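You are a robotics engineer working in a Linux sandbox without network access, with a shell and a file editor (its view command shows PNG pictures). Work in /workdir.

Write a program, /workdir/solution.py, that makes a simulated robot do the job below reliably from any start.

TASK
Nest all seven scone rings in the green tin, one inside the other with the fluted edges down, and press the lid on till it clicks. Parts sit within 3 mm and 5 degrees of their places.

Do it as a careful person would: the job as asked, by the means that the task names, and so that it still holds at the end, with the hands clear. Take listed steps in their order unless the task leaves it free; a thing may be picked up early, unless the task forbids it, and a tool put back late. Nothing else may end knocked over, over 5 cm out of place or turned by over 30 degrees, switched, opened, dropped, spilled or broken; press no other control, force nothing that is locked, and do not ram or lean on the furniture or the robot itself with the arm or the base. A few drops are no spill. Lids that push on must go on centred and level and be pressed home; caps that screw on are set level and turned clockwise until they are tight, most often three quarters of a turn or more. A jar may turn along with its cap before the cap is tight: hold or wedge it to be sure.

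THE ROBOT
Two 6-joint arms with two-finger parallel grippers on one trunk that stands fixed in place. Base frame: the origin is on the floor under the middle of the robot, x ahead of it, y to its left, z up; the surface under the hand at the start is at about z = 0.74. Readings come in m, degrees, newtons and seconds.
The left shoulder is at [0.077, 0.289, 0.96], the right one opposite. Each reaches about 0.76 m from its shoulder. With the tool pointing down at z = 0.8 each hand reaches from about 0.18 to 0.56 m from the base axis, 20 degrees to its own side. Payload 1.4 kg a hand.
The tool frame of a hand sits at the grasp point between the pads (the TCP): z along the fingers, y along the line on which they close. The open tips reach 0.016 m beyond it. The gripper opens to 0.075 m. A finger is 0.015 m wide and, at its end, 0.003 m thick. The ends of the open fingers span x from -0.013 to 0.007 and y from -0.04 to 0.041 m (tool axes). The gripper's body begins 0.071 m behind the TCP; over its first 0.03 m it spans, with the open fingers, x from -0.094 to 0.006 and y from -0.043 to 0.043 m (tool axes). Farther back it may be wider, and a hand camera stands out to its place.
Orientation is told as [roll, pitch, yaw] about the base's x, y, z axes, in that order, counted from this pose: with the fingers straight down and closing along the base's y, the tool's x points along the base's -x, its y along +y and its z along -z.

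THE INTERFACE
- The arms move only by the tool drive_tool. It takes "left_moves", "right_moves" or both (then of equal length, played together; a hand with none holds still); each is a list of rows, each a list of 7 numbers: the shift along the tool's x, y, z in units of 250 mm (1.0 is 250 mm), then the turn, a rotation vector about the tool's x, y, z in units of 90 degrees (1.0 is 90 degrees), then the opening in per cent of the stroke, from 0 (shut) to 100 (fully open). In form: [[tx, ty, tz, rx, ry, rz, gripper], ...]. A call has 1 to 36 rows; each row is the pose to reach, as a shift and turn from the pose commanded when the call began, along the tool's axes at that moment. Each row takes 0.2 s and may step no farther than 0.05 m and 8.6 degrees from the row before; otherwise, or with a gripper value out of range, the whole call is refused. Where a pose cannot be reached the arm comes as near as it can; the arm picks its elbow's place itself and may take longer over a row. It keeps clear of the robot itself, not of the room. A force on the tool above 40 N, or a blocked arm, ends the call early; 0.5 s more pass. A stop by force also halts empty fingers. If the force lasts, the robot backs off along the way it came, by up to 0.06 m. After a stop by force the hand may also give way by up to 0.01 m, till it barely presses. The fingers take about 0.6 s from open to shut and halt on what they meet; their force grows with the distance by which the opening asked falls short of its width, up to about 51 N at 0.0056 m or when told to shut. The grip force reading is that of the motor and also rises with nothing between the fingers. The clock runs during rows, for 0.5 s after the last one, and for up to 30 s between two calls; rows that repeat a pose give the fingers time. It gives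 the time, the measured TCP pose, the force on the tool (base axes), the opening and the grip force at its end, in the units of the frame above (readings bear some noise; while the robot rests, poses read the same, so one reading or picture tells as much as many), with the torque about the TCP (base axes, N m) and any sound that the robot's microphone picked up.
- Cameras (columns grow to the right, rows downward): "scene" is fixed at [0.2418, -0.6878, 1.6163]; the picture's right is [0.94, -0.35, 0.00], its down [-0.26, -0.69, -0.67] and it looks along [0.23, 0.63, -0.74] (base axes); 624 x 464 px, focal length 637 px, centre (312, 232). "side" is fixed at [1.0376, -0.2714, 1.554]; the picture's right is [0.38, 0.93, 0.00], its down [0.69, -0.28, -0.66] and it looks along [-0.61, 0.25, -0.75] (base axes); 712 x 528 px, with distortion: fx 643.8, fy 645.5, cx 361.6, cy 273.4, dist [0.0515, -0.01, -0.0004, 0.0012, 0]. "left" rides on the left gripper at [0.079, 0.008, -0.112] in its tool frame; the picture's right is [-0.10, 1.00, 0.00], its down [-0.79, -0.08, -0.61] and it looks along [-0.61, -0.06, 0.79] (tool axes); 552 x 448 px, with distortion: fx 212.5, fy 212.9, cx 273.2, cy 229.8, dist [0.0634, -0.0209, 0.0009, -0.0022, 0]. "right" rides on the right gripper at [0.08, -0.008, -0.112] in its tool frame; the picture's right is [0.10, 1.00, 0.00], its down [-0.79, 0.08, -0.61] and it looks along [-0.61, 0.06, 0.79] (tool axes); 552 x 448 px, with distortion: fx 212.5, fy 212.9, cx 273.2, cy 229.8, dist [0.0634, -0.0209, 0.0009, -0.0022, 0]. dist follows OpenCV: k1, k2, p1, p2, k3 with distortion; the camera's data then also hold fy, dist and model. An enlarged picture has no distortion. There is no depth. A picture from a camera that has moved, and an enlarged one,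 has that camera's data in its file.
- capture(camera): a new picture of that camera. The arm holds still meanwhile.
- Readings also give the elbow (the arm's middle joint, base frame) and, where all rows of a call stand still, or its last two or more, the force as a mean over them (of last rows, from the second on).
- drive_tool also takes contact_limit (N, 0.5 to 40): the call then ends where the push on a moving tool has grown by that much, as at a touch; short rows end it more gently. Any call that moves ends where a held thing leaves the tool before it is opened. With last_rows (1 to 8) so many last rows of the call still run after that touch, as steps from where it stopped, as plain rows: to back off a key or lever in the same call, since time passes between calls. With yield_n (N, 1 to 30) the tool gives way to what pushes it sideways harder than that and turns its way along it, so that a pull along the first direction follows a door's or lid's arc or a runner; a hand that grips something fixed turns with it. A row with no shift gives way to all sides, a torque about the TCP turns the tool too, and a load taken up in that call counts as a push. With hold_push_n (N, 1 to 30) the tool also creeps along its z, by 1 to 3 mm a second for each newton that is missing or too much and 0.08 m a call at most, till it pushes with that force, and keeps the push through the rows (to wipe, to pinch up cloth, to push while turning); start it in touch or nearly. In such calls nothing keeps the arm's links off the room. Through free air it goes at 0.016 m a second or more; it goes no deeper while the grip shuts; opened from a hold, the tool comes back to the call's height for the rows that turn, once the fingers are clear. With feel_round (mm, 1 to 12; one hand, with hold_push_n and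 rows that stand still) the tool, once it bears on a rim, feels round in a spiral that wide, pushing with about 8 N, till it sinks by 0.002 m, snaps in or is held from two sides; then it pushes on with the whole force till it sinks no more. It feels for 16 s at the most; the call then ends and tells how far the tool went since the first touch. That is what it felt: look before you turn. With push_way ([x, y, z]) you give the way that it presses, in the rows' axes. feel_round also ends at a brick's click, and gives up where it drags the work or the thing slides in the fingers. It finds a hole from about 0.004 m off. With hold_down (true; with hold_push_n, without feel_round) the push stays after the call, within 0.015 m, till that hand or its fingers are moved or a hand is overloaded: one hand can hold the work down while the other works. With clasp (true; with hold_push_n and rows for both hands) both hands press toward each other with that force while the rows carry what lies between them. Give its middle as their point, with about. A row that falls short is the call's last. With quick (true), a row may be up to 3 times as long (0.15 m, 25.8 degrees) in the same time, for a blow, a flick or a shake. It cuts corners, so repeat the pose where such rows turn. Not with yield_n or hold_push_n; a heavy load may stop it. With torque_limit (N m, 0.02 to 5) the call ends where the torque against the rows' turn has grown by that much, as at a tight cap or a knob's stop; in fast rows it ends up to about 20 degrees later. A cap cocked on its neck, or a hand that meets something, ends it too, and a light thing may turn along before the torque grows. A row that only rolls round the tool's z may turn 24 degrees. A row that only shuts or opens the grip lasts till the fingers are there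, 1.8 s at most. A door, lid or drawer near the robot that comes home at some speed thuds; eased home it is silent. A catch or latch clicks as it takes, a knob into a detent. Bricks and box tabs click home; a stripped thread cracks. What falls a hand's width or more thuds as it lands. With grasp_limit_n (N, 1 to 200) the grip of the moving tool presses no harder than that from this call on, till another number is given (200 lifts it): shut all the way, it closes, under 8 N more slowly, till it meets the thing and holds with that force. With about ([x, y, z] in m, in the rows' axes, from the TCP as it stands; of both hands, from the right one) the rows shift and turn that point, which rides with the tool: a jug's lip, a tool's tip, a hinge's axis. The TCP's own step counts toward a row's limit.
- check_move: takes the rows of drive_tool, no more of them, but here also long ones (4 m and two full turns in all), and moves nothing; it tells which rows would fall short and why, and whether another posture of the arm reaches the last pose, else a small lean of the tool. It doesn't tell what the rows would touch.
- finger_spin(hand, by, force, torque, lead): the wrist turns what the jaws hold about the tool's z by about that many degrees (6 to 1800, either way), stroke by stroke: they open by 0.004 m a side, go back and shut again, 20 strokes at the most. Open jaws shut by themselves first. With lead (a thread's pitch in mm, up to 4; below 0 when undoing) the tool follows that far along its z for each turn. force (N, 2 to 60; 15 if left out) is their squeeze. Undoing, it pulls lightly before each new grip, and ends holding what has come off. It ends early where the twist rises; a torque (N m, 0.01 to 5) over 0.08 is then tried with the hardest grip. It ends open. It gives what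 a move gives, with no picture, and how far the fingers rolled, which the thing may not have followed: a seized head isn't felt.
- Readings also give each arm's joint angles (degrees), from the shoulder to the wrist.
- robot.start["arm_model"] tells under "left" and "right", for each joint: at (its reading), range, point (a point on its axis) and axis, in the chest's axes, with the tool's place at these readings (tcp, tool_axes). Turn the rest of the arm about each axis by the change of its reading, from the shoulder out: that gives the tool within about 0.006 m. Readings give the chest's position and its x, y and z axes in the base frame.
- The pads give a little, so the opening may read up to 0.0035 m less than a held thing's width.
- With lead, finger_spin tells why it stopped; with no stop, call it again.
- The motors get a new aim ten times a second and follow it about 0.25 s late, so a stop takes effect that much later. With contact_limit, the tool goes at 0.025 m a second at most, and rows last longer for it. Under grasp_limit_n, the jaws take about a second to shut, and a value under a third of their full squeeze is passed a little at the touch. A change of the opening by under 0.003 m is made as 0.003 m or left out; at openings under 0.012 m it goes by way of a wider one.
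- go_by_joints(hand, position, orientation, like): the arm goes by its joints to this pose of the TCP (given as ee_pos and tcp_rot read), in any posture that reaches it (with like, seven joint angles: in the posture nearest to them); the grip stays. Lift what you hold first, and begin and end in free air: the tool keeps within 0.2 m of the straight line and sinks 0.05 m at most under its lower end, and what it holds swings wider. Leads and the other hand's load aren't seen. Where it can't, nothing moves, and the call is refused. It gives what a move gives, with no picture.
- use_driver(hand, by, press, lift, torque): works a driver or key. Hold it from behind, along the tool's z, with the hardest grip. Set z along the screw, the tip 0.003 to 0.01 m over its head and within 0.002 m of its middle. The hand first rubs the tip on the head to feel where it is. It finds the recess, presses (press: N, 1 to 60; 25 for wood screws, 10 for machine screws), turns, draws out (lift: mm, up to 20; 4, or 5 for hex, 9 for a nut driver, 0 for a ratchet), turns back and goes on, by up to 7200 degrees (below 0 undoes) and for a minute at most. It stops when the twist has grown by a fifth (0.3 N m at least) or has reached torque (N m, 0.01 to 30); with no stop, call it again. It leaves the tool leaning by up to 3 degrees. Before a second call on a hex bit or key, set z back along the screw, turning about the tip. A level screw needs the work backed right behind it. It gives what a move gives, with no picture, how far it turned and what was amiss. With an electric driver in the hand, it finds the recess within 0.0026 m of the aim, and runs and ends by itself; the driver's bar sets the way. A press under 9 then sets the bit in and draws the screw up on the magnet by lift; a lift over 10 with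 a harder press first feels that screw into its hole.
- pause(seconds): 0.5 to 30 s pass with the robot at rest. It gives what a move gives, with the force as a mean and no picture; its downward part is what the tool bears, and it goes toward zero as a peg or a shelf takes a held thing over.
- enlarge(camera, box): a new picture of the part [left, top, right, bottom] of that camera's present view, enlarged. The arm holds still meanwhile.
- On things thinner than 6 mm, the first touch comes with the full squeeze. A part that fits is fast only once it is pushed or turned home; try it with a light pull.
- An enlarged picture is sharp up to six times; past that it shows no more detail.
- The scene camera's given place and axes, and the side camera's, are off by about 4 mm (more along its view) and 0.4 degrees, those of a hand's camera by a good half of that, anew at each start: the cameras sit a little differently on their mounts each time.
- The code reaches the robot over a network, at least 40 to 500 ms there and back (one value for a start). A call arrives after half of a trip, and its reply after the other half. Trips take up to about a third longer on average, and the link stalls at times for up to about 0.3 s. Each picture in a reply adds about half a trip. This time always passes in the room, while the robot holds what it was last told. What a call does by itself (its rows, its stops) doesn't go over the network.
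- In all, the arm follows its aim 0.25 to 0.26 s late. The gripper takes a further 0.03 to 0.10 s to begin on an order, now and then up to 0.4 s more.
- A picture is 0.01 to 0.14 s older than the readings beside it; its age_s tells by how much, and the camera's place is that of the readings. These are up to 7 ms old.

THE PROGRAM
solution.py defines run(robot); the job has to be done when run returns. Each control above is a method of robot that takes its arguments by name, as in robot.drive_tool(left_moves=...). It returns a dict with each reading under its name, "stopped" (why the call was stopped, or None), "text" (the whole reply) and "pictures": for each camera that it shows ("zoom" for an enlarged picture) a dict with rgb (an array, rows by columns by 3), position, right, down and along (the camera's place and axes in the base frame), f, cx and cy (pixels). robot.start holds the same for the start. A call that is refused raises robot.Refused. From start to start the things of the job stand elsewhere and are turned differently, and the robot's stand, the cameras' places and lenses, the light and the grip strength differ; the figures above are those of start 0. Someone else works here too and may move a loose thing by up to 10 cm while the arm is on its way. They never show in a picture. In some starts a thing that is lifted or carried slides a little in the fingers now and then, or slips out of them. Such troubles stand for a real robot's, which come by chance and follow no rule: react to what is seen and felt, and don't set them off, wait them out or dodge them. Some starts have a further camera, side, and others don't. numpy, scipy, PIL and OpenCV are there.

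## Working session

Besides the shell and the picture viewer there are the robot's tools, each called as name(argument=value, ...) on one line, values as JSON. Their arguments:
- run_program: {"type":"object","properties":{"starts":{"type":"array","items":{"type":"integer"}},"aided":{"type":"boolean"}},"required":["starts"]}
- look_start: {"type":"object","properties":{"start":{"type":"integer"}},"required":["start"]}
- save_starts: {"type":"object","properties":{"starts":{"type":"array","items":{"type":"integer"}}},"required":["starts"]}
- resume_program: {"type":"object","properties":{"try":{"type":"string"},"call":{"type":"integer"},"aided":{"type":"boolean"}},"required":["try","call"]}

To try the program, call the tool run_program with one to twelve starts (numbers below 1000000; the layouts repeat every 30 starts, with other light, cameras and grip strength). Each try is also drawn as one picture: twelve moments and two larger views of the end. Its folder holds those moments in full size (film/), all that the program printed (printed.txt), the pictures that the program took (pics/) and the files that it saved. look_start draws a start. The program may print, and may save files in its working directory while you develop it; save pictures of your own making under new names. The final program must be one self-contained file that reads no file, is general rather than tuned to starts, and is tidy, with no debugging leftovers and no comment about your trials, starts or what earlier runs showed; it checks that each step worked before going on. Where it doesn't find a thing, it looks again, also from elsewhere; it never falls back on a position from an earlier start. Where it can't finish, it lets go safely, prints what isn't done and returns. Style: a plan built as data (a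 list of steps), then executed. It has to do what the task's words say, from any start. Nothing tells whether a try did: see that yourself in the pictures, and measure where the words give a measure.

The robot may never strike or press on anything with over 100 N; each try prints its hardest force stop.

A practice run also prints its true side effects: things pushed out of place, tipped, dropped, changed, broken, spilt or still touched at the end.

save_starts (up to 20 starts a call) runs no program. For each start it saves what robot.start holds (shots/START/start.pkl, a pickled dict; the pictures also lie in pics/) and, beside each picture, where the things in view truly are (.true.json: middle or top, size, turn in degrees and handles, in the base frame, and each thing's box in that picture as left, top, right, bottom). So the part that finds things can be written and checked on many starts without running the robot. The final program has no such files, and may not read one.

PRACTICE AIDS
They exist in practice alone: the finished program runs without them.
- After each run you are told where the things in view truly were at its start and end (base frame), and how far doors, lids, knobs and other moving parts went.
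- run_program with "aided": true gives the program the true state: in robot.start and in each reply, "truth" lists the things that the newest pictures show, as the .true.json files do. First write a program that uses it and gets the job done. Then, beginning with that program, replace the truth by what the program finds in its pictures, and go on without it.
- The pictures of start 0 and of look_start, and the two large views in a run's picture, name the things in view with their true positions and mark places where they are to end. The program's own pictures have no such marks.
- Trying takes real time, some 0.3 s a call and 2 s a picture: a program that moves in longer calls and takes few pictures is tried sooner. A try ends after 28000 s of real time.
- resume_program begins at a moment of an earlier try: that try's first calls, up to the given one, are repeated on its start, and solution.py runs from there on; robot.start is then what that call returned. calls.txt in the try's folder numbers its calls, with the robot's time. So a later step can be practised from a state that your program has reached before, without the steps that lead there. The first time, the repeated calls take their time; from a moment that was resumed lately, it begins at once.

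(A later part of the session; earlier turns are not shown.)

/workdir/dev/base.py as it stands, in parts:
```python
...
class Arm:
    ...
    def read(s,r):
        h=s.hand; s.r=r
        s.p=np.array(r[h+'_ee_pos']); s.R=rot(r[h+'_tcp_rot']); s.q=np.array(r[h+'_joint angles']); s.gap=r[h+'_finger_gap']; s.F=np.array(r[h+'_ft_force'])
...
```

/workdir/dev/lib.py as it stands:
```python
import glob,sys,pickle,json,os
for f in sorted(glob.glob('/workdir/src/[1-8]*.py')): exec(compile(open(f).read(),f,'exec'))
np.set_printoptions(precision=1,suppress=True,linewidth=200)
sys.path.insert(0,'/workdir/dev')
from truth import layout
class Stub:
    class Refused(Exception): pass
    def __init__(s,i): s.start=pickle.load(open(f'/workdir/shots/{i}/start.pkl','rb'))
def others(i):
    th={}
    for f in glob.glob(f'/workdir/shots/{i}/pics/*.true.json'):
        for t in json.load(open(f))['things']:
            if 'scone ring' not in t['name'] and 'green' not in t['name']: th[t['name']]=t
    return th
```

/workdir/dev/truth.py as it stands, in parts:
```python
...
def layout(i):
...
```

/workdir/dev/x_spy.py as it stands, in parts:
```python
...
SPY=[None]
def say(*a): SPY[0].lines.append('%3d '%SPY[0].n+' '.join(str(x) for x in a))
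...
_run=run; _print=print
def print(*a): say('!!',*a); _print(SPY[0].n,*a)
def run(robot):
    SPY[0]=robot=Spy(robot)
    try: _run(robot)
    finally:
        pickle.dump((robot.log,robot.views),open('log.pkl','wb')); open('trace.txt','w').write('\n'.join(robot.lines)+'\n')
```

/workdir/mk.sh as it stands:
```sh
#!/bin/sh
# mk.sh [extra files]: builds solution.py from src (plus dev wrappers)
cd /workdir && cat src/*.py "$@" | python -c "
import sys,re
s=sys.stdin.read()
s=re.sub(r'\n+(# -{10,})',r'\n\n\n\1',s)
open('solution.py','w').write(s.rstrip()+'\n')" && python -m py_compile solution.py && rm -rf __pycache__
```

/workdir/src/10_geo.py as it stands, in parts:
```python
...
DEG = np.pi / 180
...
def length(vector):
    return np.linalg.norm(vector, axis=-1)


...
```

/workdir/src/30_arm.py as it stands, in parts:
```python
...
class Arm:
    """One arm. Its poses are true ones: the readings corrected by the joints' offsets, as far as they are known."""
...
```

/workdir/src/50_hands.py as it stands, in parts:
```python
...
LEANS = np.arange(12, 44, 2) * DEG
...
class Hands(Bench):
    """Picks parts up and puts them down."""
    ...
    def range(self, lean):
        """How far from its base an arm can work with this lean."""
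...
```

```bash
cd /workdir; cut -c1-190 runs/018_start58/trace.txt | sed -n 60,200p
```

```text
112   tin sup 0.49 z -0.4 tilt [ 0.2 -0.5] foot [ 1.2  2.2 64.6] err [-0.8  0.4  0.6] tilt [0.2 0.2]/1
114   tin sup 0.55 z -0.3 tilt [-0.1 -0.7] foot [-1.9 -1.5 48.7] err [-0.9 -0.2 -0.3] tilt [0.  0.1]/1
116   tin sup 0.56 z -0.1 tilt [-0.3 -0.2] foot [ 0.  -0.7 38.7] err [-0.9  0.4 -0.3] tilt [-0.1  0.1]/1
118   tin sup 0.57 z 0.1 tilt [-0.3 -0.5] foot [ 0.5 -0.4 29.6] err [-0.5 -0.2 -0.3] tilt [-0.1  0.1]/1
120   tin sup 0.57 z -0.3 tilt [ 0.1 -0.5] foot [ 0.7 -0.4 22.4] err [-0.4 -0.2 -0.6] tilt [-0.2 -0. ]/1
122   tin sup 0.59 z -0.3 tilt [ 0.2 -0.5] foot [ 1.1  0.2 15.1] err [-1.   0.4  0.1] tilt [-0.1  0.1]/1
124   tin sup 0.59 z -0.2 tilt [ 0.2 -0.5] foot [-0.5 -1.  14. ] err [-0.5  0.2 -0. ] tilt [0.1 0.2]/1
126   tin sup 0.59 z -0.1 tilt [ 0.2 -0.5] foot [-0.6 -0.9 14. ] err [-0.6  0.3 -0. ] tilt [0.1 0.2]/1
129   tin sup 0.58 z -0.1 tilt [ 0.2 -0.6] 90:[-0.6  1.4]/[-1.  2.](0.71) 80:[-0.3 -1. ]/[ 0. -1.](0.45)
132   sight measure 70 sup 0.59 d [-0.7 -2.8 -0. ] z -0.0 tilt [ 0.4 -0.3] vs true [-4.8 -2.6]
134   sight measure 70 sup 0.60 d [-0.8 -0.2  0.5] z -0.1 tilt [-0.3  0. ] vs true [-4.9 -2.8]
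136   sight measure 70 sup 0.59 d [-1.2  0.2  0.8] z 0.2 tilt [-0.   0.3] vs true [-5.4 -2.7]
138   sight measure 70 sup 0.58 d [-2.2  0.2  1.2] z 0.5 tilt [0.4 0.5] vs true [-6.5 -2.5]
140   sight measure 70 sup 0.58 d [-1.8  0.3  1.5] z 0.8 tilt [0.5 0.4] vs true [-6.5 -2.3]
143   sight note_hold 70 sup 0.52 d [-2.6  1.2  4.3] z 54.3 tilt [1.7 1. ] vs true [-8.3 -1. ]
143 picked 70 left lean 12 gap 1.8 grip_height 23.1 sup 0.50 tilt [0.2 1.2]
145   sight view_tin tin sup 0.52 d [ 0.4 -0.  -0.2] z -0.2 tilt [ 0.2 -0.3] vs true [-5.1  1.7]
145   tin sup 0.52 z 0.1 tilt [ 0.2 -0.6] foot [-1.   0.8 61.7] err [ 1.  -0.9 -0.3] tilt [0.3 0.3]/1
147   tin sup 0.56 z -0.3 tilt [ 0.2 -0.7] foot [-0.2  1.  50. ] err [-0.3 -0.8 -0.9] tilt [-0.2 -0.1]/1
149   tin sup 0.56 z -0.5 tilt [ 0.2 -0.6] foot [ 1.  -1.  45.8] err [-0.1 -0.7 -0.2] tilt [-0.1  0.1]/1
151   tin sup 0.56 z -0.2 tilt [ 0.  -0.5] foot [ 0.3 -1.4 38.3] err [ 0.2 -0.2 -0.7] tilt [-0.1  0.1]/1
153   tin sup 0.56 z -0.3 tilt [ 0.1 -0.5] foot [ 0.3 -1.3 38.3] err [ 0.3 -0.1 -0.7] tilt [-0.1  0.1]/1
155   tin sup 0.57 z -0.3 tilt [ 0.  -0.5] foot [ 0.7 -0.7 31. ] err [-0.4 -0.5 -1. ] tilt [-0.2  0. ]/1
157   tin sup 0.58 z -0.4 tilt [ 0.  -0.5] foot [ 0.2  0.4 22.2] err [ 0.2 -0.4 -0.7] tilt [-0.1  0.1]/1
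159   tin sup 0.58 z -0.3 tilt [ 0.2 -0.5] foot [ 1.   0.9 14.5] err [-0.1  0.1 -0.5] tilt [-0.2  0. ]/1
161   tin sup 0.58 z -0.3 tilt [ 0.2 -0.5] foot [-0.5 -0.  14.2] err [0.4 0.2 0.2] tilt [-0.1  0.1]/1
164   tin sup 0.57 z -0.1 tilt [ 0.2 -0.6] 90:[-0.7  1.7]/[-1.  2.](0.76) 80:[-0.8 -0.5]/[-1.  0.](0.73) 70:[-0.9  0.1]/[-1.  0.](0.50)
167   sight measure 60 sup 0.62 d [-0.4 -2.5  0.4] z 0.4 tilt [ 0.1 -0.2] vs true [-4.1 -1.5]
169   sight measure 60 sup 0.59 d [-1.2 -0.4  1.1] z 0.8 tilt [ 0.4 -0.3] vs true [-4.7 -1.8]
171   sight measure 60 sup 0.58 d [-1.4  0.   0.8] z 0.6 tilt [ 0.3 -0.3] vs true [-4.9 -1.6]
173   sight measure 60 sup 0.56 d [-0.1  0.4 -0.2] z -0.4 tilt [-0.3 -0.3] vs true [-4.  -0.9]
175   sight measure 60 sup 0.56 d [-1.6  1.   0.6] z 0.2 tilt [-0.  -0.3] vs true [-5.2 -0.1]
177   sight measure 60 sup 0.56 d [-1.2 -0.1  0.4] z 0.3 tilt [ 0.1 -0.2] vs true [-5.7 -0.2]
180   sight note_hold 60 sup 0.43 d [-2.1  0.3  1.9] z 54.5 tilt [ 1.2 -0.1] vs true [-7.   0.2]
180 picked 60 left lean 12 gap 58.2 grip_height 23.7 sup 0.42 tilt [ 0.2 -0.5]
182   sight view_tin tin sup 0.51 d [ 0.3 -1.1 -0.4] z -0.4 tilt [ 0.2 -0.3] vs true [-5.1  0.3]
182   tin sup 0.51 z -0.0 tilt [ 0.2 -0.5] foot [-1.1  2.7 60.9] err [-0.1 -0.1 -0.1] tilt [0.2 0.1]/1
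184   tin sup 0.53 z -0.2 tilt [ 0.1 -0.5] foot [ 0.2 -0.9 48.9] err [ 0.1  0.3 -0.1] tilt [-0.1  0.1]/1
186   tin sup 0.54 z -0.2 tilt [ 0.1 -0.3] foot [ 0.4 -1.7 38.4] err [ 0.3 -0.5 -0.6] tilt [-0.1  0.1]/1
188   tin sup 0.54 z -0.4 tilt [ 0.1 -0.3] foot [ 0.6 -1.8 38.6] err [ 0.5 -0.7 -0.4] tilt [-0.1  0.1]/1
190   tin sup 0.54 z -0.0 tilt [ 0.1 -0.3] foot [-0.6  1.1 38.4] err [ 0.3  0.2 -0.6] tilt [-0.  0.]/1
192   tin sup 0.55 z -0.1 tilt [ 0.1 -0.3] foot [ 0.   1.4 31.8] err [-0.   0.5 -0.2] tilt [-0.1 -0. ]/1
194   tin sup 0.56 z -0.4 tilt [ 0.2 -0.2] foot [-0.4  0.9 20.8] err [ 0.5 -0.  -0.2] tilt [-0.  0.]/1
196   tin sup 0.55 z -0.1 tilt [ 0.2 -0.3] foot [-0.4 -0.8 14.2] err [-0.5  0.4 -0.8] tilt [-0.1  0.1]/1
198   tin sup 0.55 z -0.0 tilt [ 0.3 -0.3] foot [-0.4 -0.6 14.3] err [-0.5  0.5 -0.7] tilt [-0.1  0.1]/1
201   tin sup 0.56 z -0.2 tilt [ 0.2 -0.4] 90:[-0.9  1.7]/[-1.  2.](0.74) 80:[-0.9 -0.4]/[-1.  0.](0.74) 70:[-0.9  0.1]/[-1.  0.](0.76) 60:[-0.8 -0.9]/[ 0. -1.](0.51)
204   sight measure 50 sup 0.61 d [ -7.4 -10.    3.5] z 3.5 tilt [-0.2  0.6] vs true [-9.4 -6. ]
206   sight measure 50 sup 0.60 d [-1.2 -0.2  0.4] z 2.8 tilt [-0.5  0.9] vs true [-9.7 -7.2]
208   sight measure 50 sup 0.58 d [-0.2  0.9  0.5] z 2.4 tilt [-0.8  0.9] vs true [-9.  -7.1]
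210   sight measure 50 sup 0.57 d [ 1.   0.8 -0. ] z 1.9 tilt [-1.   0.9] vs true [-7.6 -6.9]
212   sight measure 50 sup 0.54 d [-0.8  1.9  1.1] z 3.2 tilt [-0.7  0.5] vs true [-8.7 -5. ]
214   sight measure 50 sup 0.55 d [-1.1  1.4  0.9] z 3.4 tilt [-0.8  0.4] vs true [-8.8 -4.4]
216   sight measure 50 sup 0.55 d [-1.1  0.5  1. ] z 3.7 tilt [-0.8  0.5] vs true [-8.8 -4.7]
218   sight measure 50 sup 0.56 d [-0.9  0.5  0.7] z 3.7 tilt [-0.6  0.6] vs true [-9.  -4.9]
221   sight note_hold 50 sup 0.56 d [-5.2  3.8  1.6] z 65.1 tilt [-0.2  0.7] vs true [-12.4  -3.3]
221 picked 50 left lean 26 gap 48.3 grip_height 24.1 sup 0.55 tilt [-0.8  1.3]
223   sight view_tin tin sup 0.52 d [0.6 0.6 0.1] z 0.1 tilt [ 0.1 -0.2] vs true [-4.9  1.4]
223   tin sup 0.52 z 0.4 tilt [ 0.1 -0.2] foot [-0.6 -0.8 57.9] err [-1.6 -0.7  0.9] tilt [0.2 0.3]/2
225   tin sup 0.54 z -0.2 tilt [ 0.  -0.3] foot [-0.   1.2 50.5] err [-2.  -0.6  1.5] tilt [-0.   0.2]/3
227   tin sup 0.55 z -0.1 tilt [-0.1 -0.2] foot [-1.3  0.1 45.5] err [-2.3 -0.8  1.5] tilt [-0.   0.2]/3
229   tin sup 0.54 z 0.0 tilt [-0.1 -0.2] foot [ 0.6 -1.2 39. ] err [-2.4 -1.1  1. ] tilt [-0.1  0.2]/3
231   tin sup 0.55 z 0.1 tilt [-0.1 -0.2] foot [-0.3 -1.7 38.4] err [-2.3 -0.5  1.4] tilt [0.  0.3]/2
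233   tin sup 0.55 z 0.1 tilt [-0.1 -0.2] foot [-0.3 -1.4 38.2] err [-2.3 -0.2  1.2] tilt [0.  0.3]/2
235   tin sup 0.54 z -0.1 tilt [ 0.1 -0.2] foot [ 6.1  0.5 36. ] err [-2.3 -0.5  1. ] tilt [-1.1 -0.1]/4
237   tin sup 0.56 z -0.1 tilt [ 0.  -0.2] foot [ 1.4 -1.  28.2] err [-2.  -0.9  2.2] tilt [-1.4  0.1]/7
239   tin sup 0.57 z -0.2 tilt [ 0.1 -0.2] foot [-7.4  0.3 16.2] err [-3.1 -0.7  1.2] tilt [1. 0.]/5
241   tin sup 0.56 z 0.1 tilt [ 0.1 -0.2] foot [-1.9 -1.1 19.1] err [-2.6 -1.   1.1] tilt [1.3 0.1]/5
243   tin sup 0.56 z -0.1 tilt [ 0.1 -0.1] foot [-0.8  0.4 16.4] err [-2.8 -1.6  1.4] tilt [ 0.2 -0.1]/6
245   tin sup 0.57 z -0.2 tilt [ 0.  -0.1] foot [-0.   0.6 14.6] err [-3.  -1.4  1.6] tilt [ 0.2 -0.2]/6
247   tin sup 0.56 z -0.2 tilt [ 0.  -0.1] foot [-0.1  0.6 14.6] err [-3.1 -1.4  1.6] tilt [ 0.2 -0.1]/6
250   tin sup 0.54 z 0.8 tilt [ 0.2 -0.1] 90:[-0.4  1.3]/[0. 2.](0.70) 80:[ 0.5 -0.2]/[3. 1.](0.44) 70:[0.7 0.4]/[2. 1.](0.77) 60:[0.1 0.7]/[1. 1.](0.74) 50:[2.3 1.5]/[4. 2.](0.49)
253   sight measure 40 sup 0.60 d [-2.5 -2.4  1.2] z 1.2 tilt [ 0.1 -0.1] vs true [-7.1 -2.2]
255   sight measure 40 sup 0.58 d [-2.3 -0.2  1.7] z 1.2 tilt [ 0.4 -0.1] vs true [-8.1 -2.7]
257   sight measure 40 sup 0.52 d [-1.   1.   0.3] z -0.5 tilt [0.2 0.1] vs true [-7.1 -1.9]
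259   sight measure 40 sup 0.48 d [-0.2  0.7 -0.2] z -0.8 tilt [-0.   0.1] vs true [-6.6 -1.4]
261   sight measure 40 sup 0.48 d [ 1.6  0.1 -1.6] z -2.6 tilt [-0.8  0.2] vs true [-4.3 -1.5]
264   sight note_hold 40 sup 0.42 d [-3.7  1.   2.6] z 56.3 tilt [ 1.3 -0.4] vs true [-9.6 -0.8]
264 picked 40 left lean 12 gap 38.7 grip_height 23.5 sup 0.42 tilt [0.3 0.2]
266   sight view_tin tin sup 0.51 d [ 0.   0.3 -0.3] z -0.3 tilt [ 0.1 -0.3] vs true [-5.3  1.2]
266   tin sup 0.51 z 0.2 tilt [ 0.5 -0.2] foot [-0.1 -0.8 59.9] err [-0.1 -0.7 -0.1] tilt [0.4 0.1]/0
268   tin sup 0.53 z 0.0 tilt [ 0.5 -0.2] foot [ 2.5  1.  49.1] err [ 0.3 -0.9  0.2] tilt [-0.1  0. ]/0
270   tin sup 0.54 z -0.3 tilt [ 0.4 -0.2] foot [-0.2  0.1 39.1] err [-0.4 -0.8  0.1] tilt [-0.2 -0. ]/0
272   tin sup 0.54 z -0.0 tilt [ 0.4 -0.2] foot [-0.2  0.2 38.2] err [-0.3 -0.8  0.2] tilt [-0.1  0. ]/0
274   tin sup 0.54 z -0.1 tilt [ 0.5 -0.2] foot [ 0.2  0.3 38. ] err [-0.  -0.7  0. ] tilt [-0.1  0. ]/0
276   tin sup 0.54 z -0.2 tilt [ 0.4 -0.1] foot [ 2.4  2.1 31.4] err [-0.8  0.1 -0.6] tilt [-0.2 -0. ]/0
278   tin sup 0.55 z -0.1 tilt [ 0.4 -0.1] foot [ 0.7  1.2 29.6] err [-0.5  0.2 -0.4] tilt [-0.1  0. ]/0
280   tin sup 0.55 z -0.3 tilt [ 0.4 -0.1] foot [ 0.9  1.1 21.3] err [-0.2  0.1  0.3] tilt [-0.1  0. ]/0
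282   tin sup 0.55 z -0.1 tilt [ 0.3 -0.3] foot [ 1.  1. 15.] err [-0.1  0.1  0. ] tilt [-0.2 -0. ]/0
285   tin sup 0.55 z 0.4 tilt [ 0.3 -0.5] 90:[-0.1  1.4]/[0. 2.](0.69) 80:[2.4 0.4]/[3. 1.](0.66) 70:[1.1 0.5]/[2. 1.](0.74) 60:[0.6 1. ]/[1. 1.](0.74) 50:[2.8 1.5]/[4. 2.](0.68) 40:[0.4 1.1
288   sight measure 30 sup 0.60 d [-3.   0.3  0.6] z 0.6 tilt [-0.2  0.2] vs true [-8.7 -1.5]
290   sight measure 30 sup 0.56 d [-3.   1.1  3.5] z 1.9 tilt [-0.   0.1] vs true [-10.4  -1.5]
292   sight measure 30 sup 0.48 d [-0.5  0.7  0.1] z -0.7 tilt [-0.2  0.1] vs true [-8.8 -2.1]
294   sight measure 30 sup 0.44 d [ 1.5 -0.9 -2. ] z -3.1 tilt [-0.3  0.2] vs true [-6.6 -3.8]
296   sight measure 30 sup 0.45 d [-0.9  1.3  0.6] z -0.8 tilt [-0.2  0.4] vs true [-8.7 -2.3]
299   sight note_hold 30 sup 0.41 d [-4.   2.7  3.6] z 57.8 tilt [ 1.1 -0.9] vs true [-12.    0.5]
299 picked 30 left lean 12 gap 28.8 grip_height 23.1 sup 0.38 tilt [ 1.1 -0.3]
301   sight view_tin tin sup 0.51 d [-0.2  0.8 -0.4] z -0.4 tilt [ 0.2 -0.2] vs true [-5.4  1. ]
301   tin sup 0.51 z -0.1 tilt [ 0.3 -0.3] foot [ 1.3 -2.2 61.3] err [ 0.1 -0.2 -0.7] tilt [-0.5 -0.2]/1
303   tin sup 0.54 z -0.3 tilt [ 0.2 -0.3] foot [ 0.4  1.3 47.4] err [ 0.2 -0.6 -0.6] tilt [-0.2 -0.1]/1
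305   tin sup 0.55 z -0.2 tilt [ 0.2 -0.3] foot [ 0.2  1.2 38.9] err [ 0.  -0.7 -1.1] tilt [-0.2 -0.1]/1
307   tin sup 0.55 z -0.3 tilt [ 0.3 -0.2] foot [-0.2  0.7 30.6] err [-0.3 -0.2 -0.4] tilt [-0.2 -0.1]/1
309   tin sup 0.56 z -0.1 tilt [ 0.2 -0.2] foot [ 0.9  1.6 20.7] err [-0.3 -0.4 -0.3] tilt [-0.2 -0.1]/1
311   tin sup 0.56 z -0.1 tilt [ 0.2 -0.2] foot [-0.1  0.3 15.6] err [-0.3 -0.7 -0.4] tilt [-0.2 -0.2]/1
314   tin sup 0.56 z 0.3 tilt [ 0.1 -0.4] 90:[0.  1.4]/[0. 2.](0.70) 80:[2.8 0.5]/[3. 1.](0.68) 70:[1.3 0.6]/[2. 1.](0.75) 60:[0.7 1.1]/[1. 1.](0.73) 50:[3.  1.6]/[4. 2.](0.67) 40:[0.6 1. ]/
317   sight measure lid sup 0.47 d [-2.   1.7  2.2] z 2.2 tilt [ 0.1 -0.5] vs true [-4.1  3. ]
319   sight measure lid sup 0.49 d [-0.3 -0.4 -0. ] z 2.2 tilt [ 0.  -0.6] vs true [-4.4  2.7]
321   sight measure lid sup 0.49 d [-0.2  0.2 -0. ] z 2.2 tilt [ 0.1 -0.6] vs true [-4.6  2.8]
323   sight measure lid sup 0.50 d [ 0.  -0.1  0.2] z 2.4 tilt [ 0.  -0.6] vs true [-4.5  2.8]
325   sight measure lid sup 0.49 d [ 0.2 -0.5 -0.1] z 2.3 tilt [ 0.1 -0.6] vs true [-4.4  2.3]
328   sight note_hold lid sup 0.54 d [-0.2 -0.3  0.3] z 51.2 tilt [0.7 0.2] vs true [-2.3  1.5]
328 picked lid left lean 20 gap 22.5 grip_height 16.7 sup 0.54 tilt [0.7 0.3]
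330   sight view_tin tin sup 0.50 d [ 0.8 -0.1 -0.2] z -0.2 tilt [ 0.3 -0.1] vs true [-4.7  0.3]
330   tin sup 0.50 z 0.2 tilt [ 0.3 -0.2] foot [ 0.8  1.  87.5] err [-0.3  0.1  0. ] tilt [ 0. -0.]/0
332   tin sup 0.54 z -0.3 tilt [ 0.1 -0.4] foot [-1.3 -1.2 67.7] err [-0.3 -0.1  0.2] tilt [0.2 0.1]/0
334   tin sup 0.56 z 0.5 tilt [ 0.1 -0.3] foot [ 0.2 -0.5 49.2] err [-0.8 -0.4 -0.3] tilt [0.2 0.1]/0
336   tin sup 0.57 z 0.5 tilt [ 0.  -0.3] foot [ 0.1 -0.3 42.9] err [ 0.2 -0.1 -0.6] tilt [0.2 0.1]/0
350 !! All seven rings are nested in the tin and the lid has clicked on.
```

```bash
cd /workdir; cat dev/truth.py; cat > tmp/lay.py <<'E'
exec(open('/workdir/dev/lib.py').read())
for i in range(30):
    L=layout(i); st=Stub(i); h=Hands(st) if i==0 else h
    arms=[Arm(st,n) for n in('left','right')]
    def d(k): 
        c=np.array(L[k]['centre'][:2]) if isinstance(L[k],dict) else np.array(L[k][:2]); return c,[length(c-a.base) for a in arms]
    def ln(x): return np.r_[LEANS,np.inf][np.searchsorted(h.ranges,x)]/DEG
    c,dd=d('tin'); n=int(np.argmin(dd))
    print(i,'tin',(c*1000).round(),'LR'[n],'%d(%.0f)'%(dd[n]*1000,ln(dd[n])),'other %.0f'%ln(dd[1-n]),' | ',' '.join('%s:%.0f/%.0f'%(k,ln(d(k)[1][n]),ln(d(k)[1][1-n])) for k in (90,80,70,60,50,40,30,'lid')), 'side' if 'side' in st.start['pictures'] else '')
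print(h.ranges*1000)
E
python tmp/lay.py
```

```text
import pickle, json, glob, numpy as np
def layout(i):
    th={}
    for f in glob.glob(f'/workdir/shots/{i}/pics/*.true.json'):
        for t in json.load(open(f))['things']:
            if 'scone ring' in t['name']: th[int(round(t['size'][0]*100))*10]=np.array(t['centre'][:2])
            elif t['name']=='green ring tin': th['tin']=np.array(t['centre'][:2])
            elif t['name']=='green tin lid': th['lid']=np.array(t['centre'][:2])
    return th
0 tin [570. -84.] R 553(22) other 42  |  90:12/inf 80:12/12 70:12/38 60:36/20 50:12/inf 40:12/22 30:24/12 lid:inf/16 side
1 tin [539. -62.] R 535(18) other 32  |  90:12/inf 80:34/12 70:12/36 60:20/12 50:12/26 40:12/12 30:inf/42 lid:inf/16 side
2 tin [436. 119.] L 417(12) other 24  |  90:42/12 80:26/inf 70:12/12 60:12/inf 50:42/32 40:12/12 30:inf/14 lid:18/inf side
3 tin [ 463. -109.] R 446(12) other 26  |  90:12/inf 80:inf/18 70:22/inf 60:12/12 50:12/16 40:12/12 30:12/36 lid:inf/14 side
4 tin [730. 188.] L 679(inf) other inf  |  90:20/34 80:12/inf 70:12/inf 60:12/inf 50:12/inf 40:12/inf 30:12/16 lid:12/inf side
5 tin [460. -45.] R 474(12) other 16  |  90:12/inf 80:inf/12 70:36/38 60:12/12 50:12/inf 40:20/12 30:12/26 lid:inf/16 side
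6 tin [298. 147.] L 282(12) other 12  |  90:40/inf 80:12/inf 70:12/inf 60:12/inf 50:12/28 40:12/inf 30:12/38 lid:12/inf side
7 tin [527. -70.] R 520(14) other 32  |  90:12/26 80:38/inf 70:12/12 60:12/12 50:12/inf 40:inf/12 30:32/12 lid:36/12 side
8 tin [592. 326.] L 532(16) other inf  |  90:inf/inf 80:12/inf 70:26/inf 60:12/34 50:12/40 40:12/inf 30:12/inf lid:12/inf side
9 tin [503.  75.] L 496(12) other 28  |  90:inf/20 80:12/32 70:12/12 60:36/28 50:34/12 40:12/12 30:18/16 lid:26/inf side
10 tin [ 480. -116.] R 458(12) other 30  |  90:20/inf 80:22/12 70:12/inf 60:32/inf 50:22/inf 40:12/12 30:32/12 lid:inf/12 side
11 tin [ 307. -120.] R 305(12) other 12  |  90:12/inf 80:28/12 70:12/inf 60:28/12 50:12/28 40:22/36 30:16/12 lid:inf/12 side
12 tin [432. 346.] L 374(12) other inf  |  90:38/inf 80:12/20 70:12/inf 60:12/24 50:26/36 40:12/inf 30:12/22 lid:12/inf side
13 tin [ 372. -196.] R 329(12) other 28  |  90:12/inf 80:inf/30 70:22/12 60:32/12 50:12/32 40:12/12 30:inf/12 lid:inf/12 side
14 tin [ 577. -123.] R 546(20) other inf  |  90:12/42 80:36/12 70:12/inf 60:12/12 50:12/12 40:14/14 30:12/30 lid:inf/32 side
15 tin [495. -60.] R 496(12) other 24  |  90:12/inf 80:12/12 70:inf/30 60:32/12 50:12/inf 40:28/12 30:12/12 lid:inf/20 side
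16 tin [ 509. -146.] R 474(12) other 40  |  90:14/inf 80:42/inf 70:32/inf 60:12/12 50:12/14 40:22/16 30:12/12 lid:inf/12 side
17 tin [ 597. -140.] R 560(24) other inf  |  90:12/inf 80:inf/24 70:12/12 60:24/12 50:12/38 40:12/12 30:12/12 lid:inf/14 side
18 tin [459. -91.] R 450(12) other 22  |  90:12/40 80:inf/28 70:32/inf 60:26/12 50:26/inf 40:12/12 30:12/12 lid:42/12 side
19 tin [ 367. -121.] R 355(12) other 14  |  90:30/inf 80:26/12 70:16/inf 60:40/30 50:12/38 40:12/22 30:12/12 lid:inf/20 side
20 tin [293.  62.] L 332(12) other 12  |  90:38/12 80:18/inf 70:24/12 60:12/24 50:12/12 40:12/38 30:34/inf lid:32/inf side
21 tin [519. 114.] L 495(12) other 36  |  90:inf/inf 80:12/inf 70:inf/inf 60:12/inf 50:22/inf 40:12/inf 30:12/inf lid:12/inf side
22 tin [509. 192.] L 461(12) other inf  |  90:inf/12 80:12/26 70:20/20 60:12/12 50:34/12 40:20/12 30:12/12 lid:12/inf side
23 tin [ 582. -127.] R 550(20) other inf  |  90:16/inf 80:18/12 70:12/12 60:22/12 50:12/42 40:12/24 30:12/18 lid:inf/12 side
24 tin [484. 195.] L 436(12) other inf  |  90:inf/20 80:12/12 70:inf/12 60:12/inf 50:inf/inf 40:36/inf 30:12/12 lid:30/inf side
25 tin [458. -15.] R 489(12) other 12  |  90:12/32 80:inf/12 70:24/inf 60:20/12 50:12/inf 40:42/34 30:12/36 lid:inf/22 side
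26 tin [514. -80.] R 504(12) other 30  |  90:18/inf 80:36/20 70:12/inf 60:18/12 50:12/12 40:12/16 30:12/12 lid:inf/16 side
27 tin [450. -65.] R 455(12) other 18  |  90:12/inf 80:36/14 70:12/38 60:12/12 50:12/inf 40:12/12 30:38/inf lid:inf/22 side
28 tin [316. 404.] L 276(12) other inf  |  90:16/inf 80:12/26 70:12/inf 60:12/inf 50:26/20 40:12/inf 30:12/20 lid:12/inf side
29 tin [480. -76.] R 476(12) other 24  |  90:12/inf 80:12/12 70:12/inf 60:inf/14 50:12/38 40:28/24 30:28/inf lid:38/12 side
[515.7 524.5 533.3 542.1 550.9 559.7 568.5 577.3 586.1 594.9 603.6 612.4 621.2 630.  637.  645.8]
```

```bash
cd /workdir; python - <<'E'
s=open('dev/x_spy.py').read()
s=s.replace("""    try: _run(robot)
    finally:""","""    try: _run(robot)
    except Exception as e: say('CRASH',traceback.format_exc()); _print('CRASH',repr(e)[:100])
    finally:""")
s=s.replace("""def print(*a): say('!!',*a); _print(SPY[0].n,*a)""","""def print(*a): say('!!',*a); _print(SPY[0].n,str(a[0])[:110])""")
open('dev/x_spy.py','w').write(s)
E
./mk.sh dev/x_spy.py
```

```text
(no output)
```

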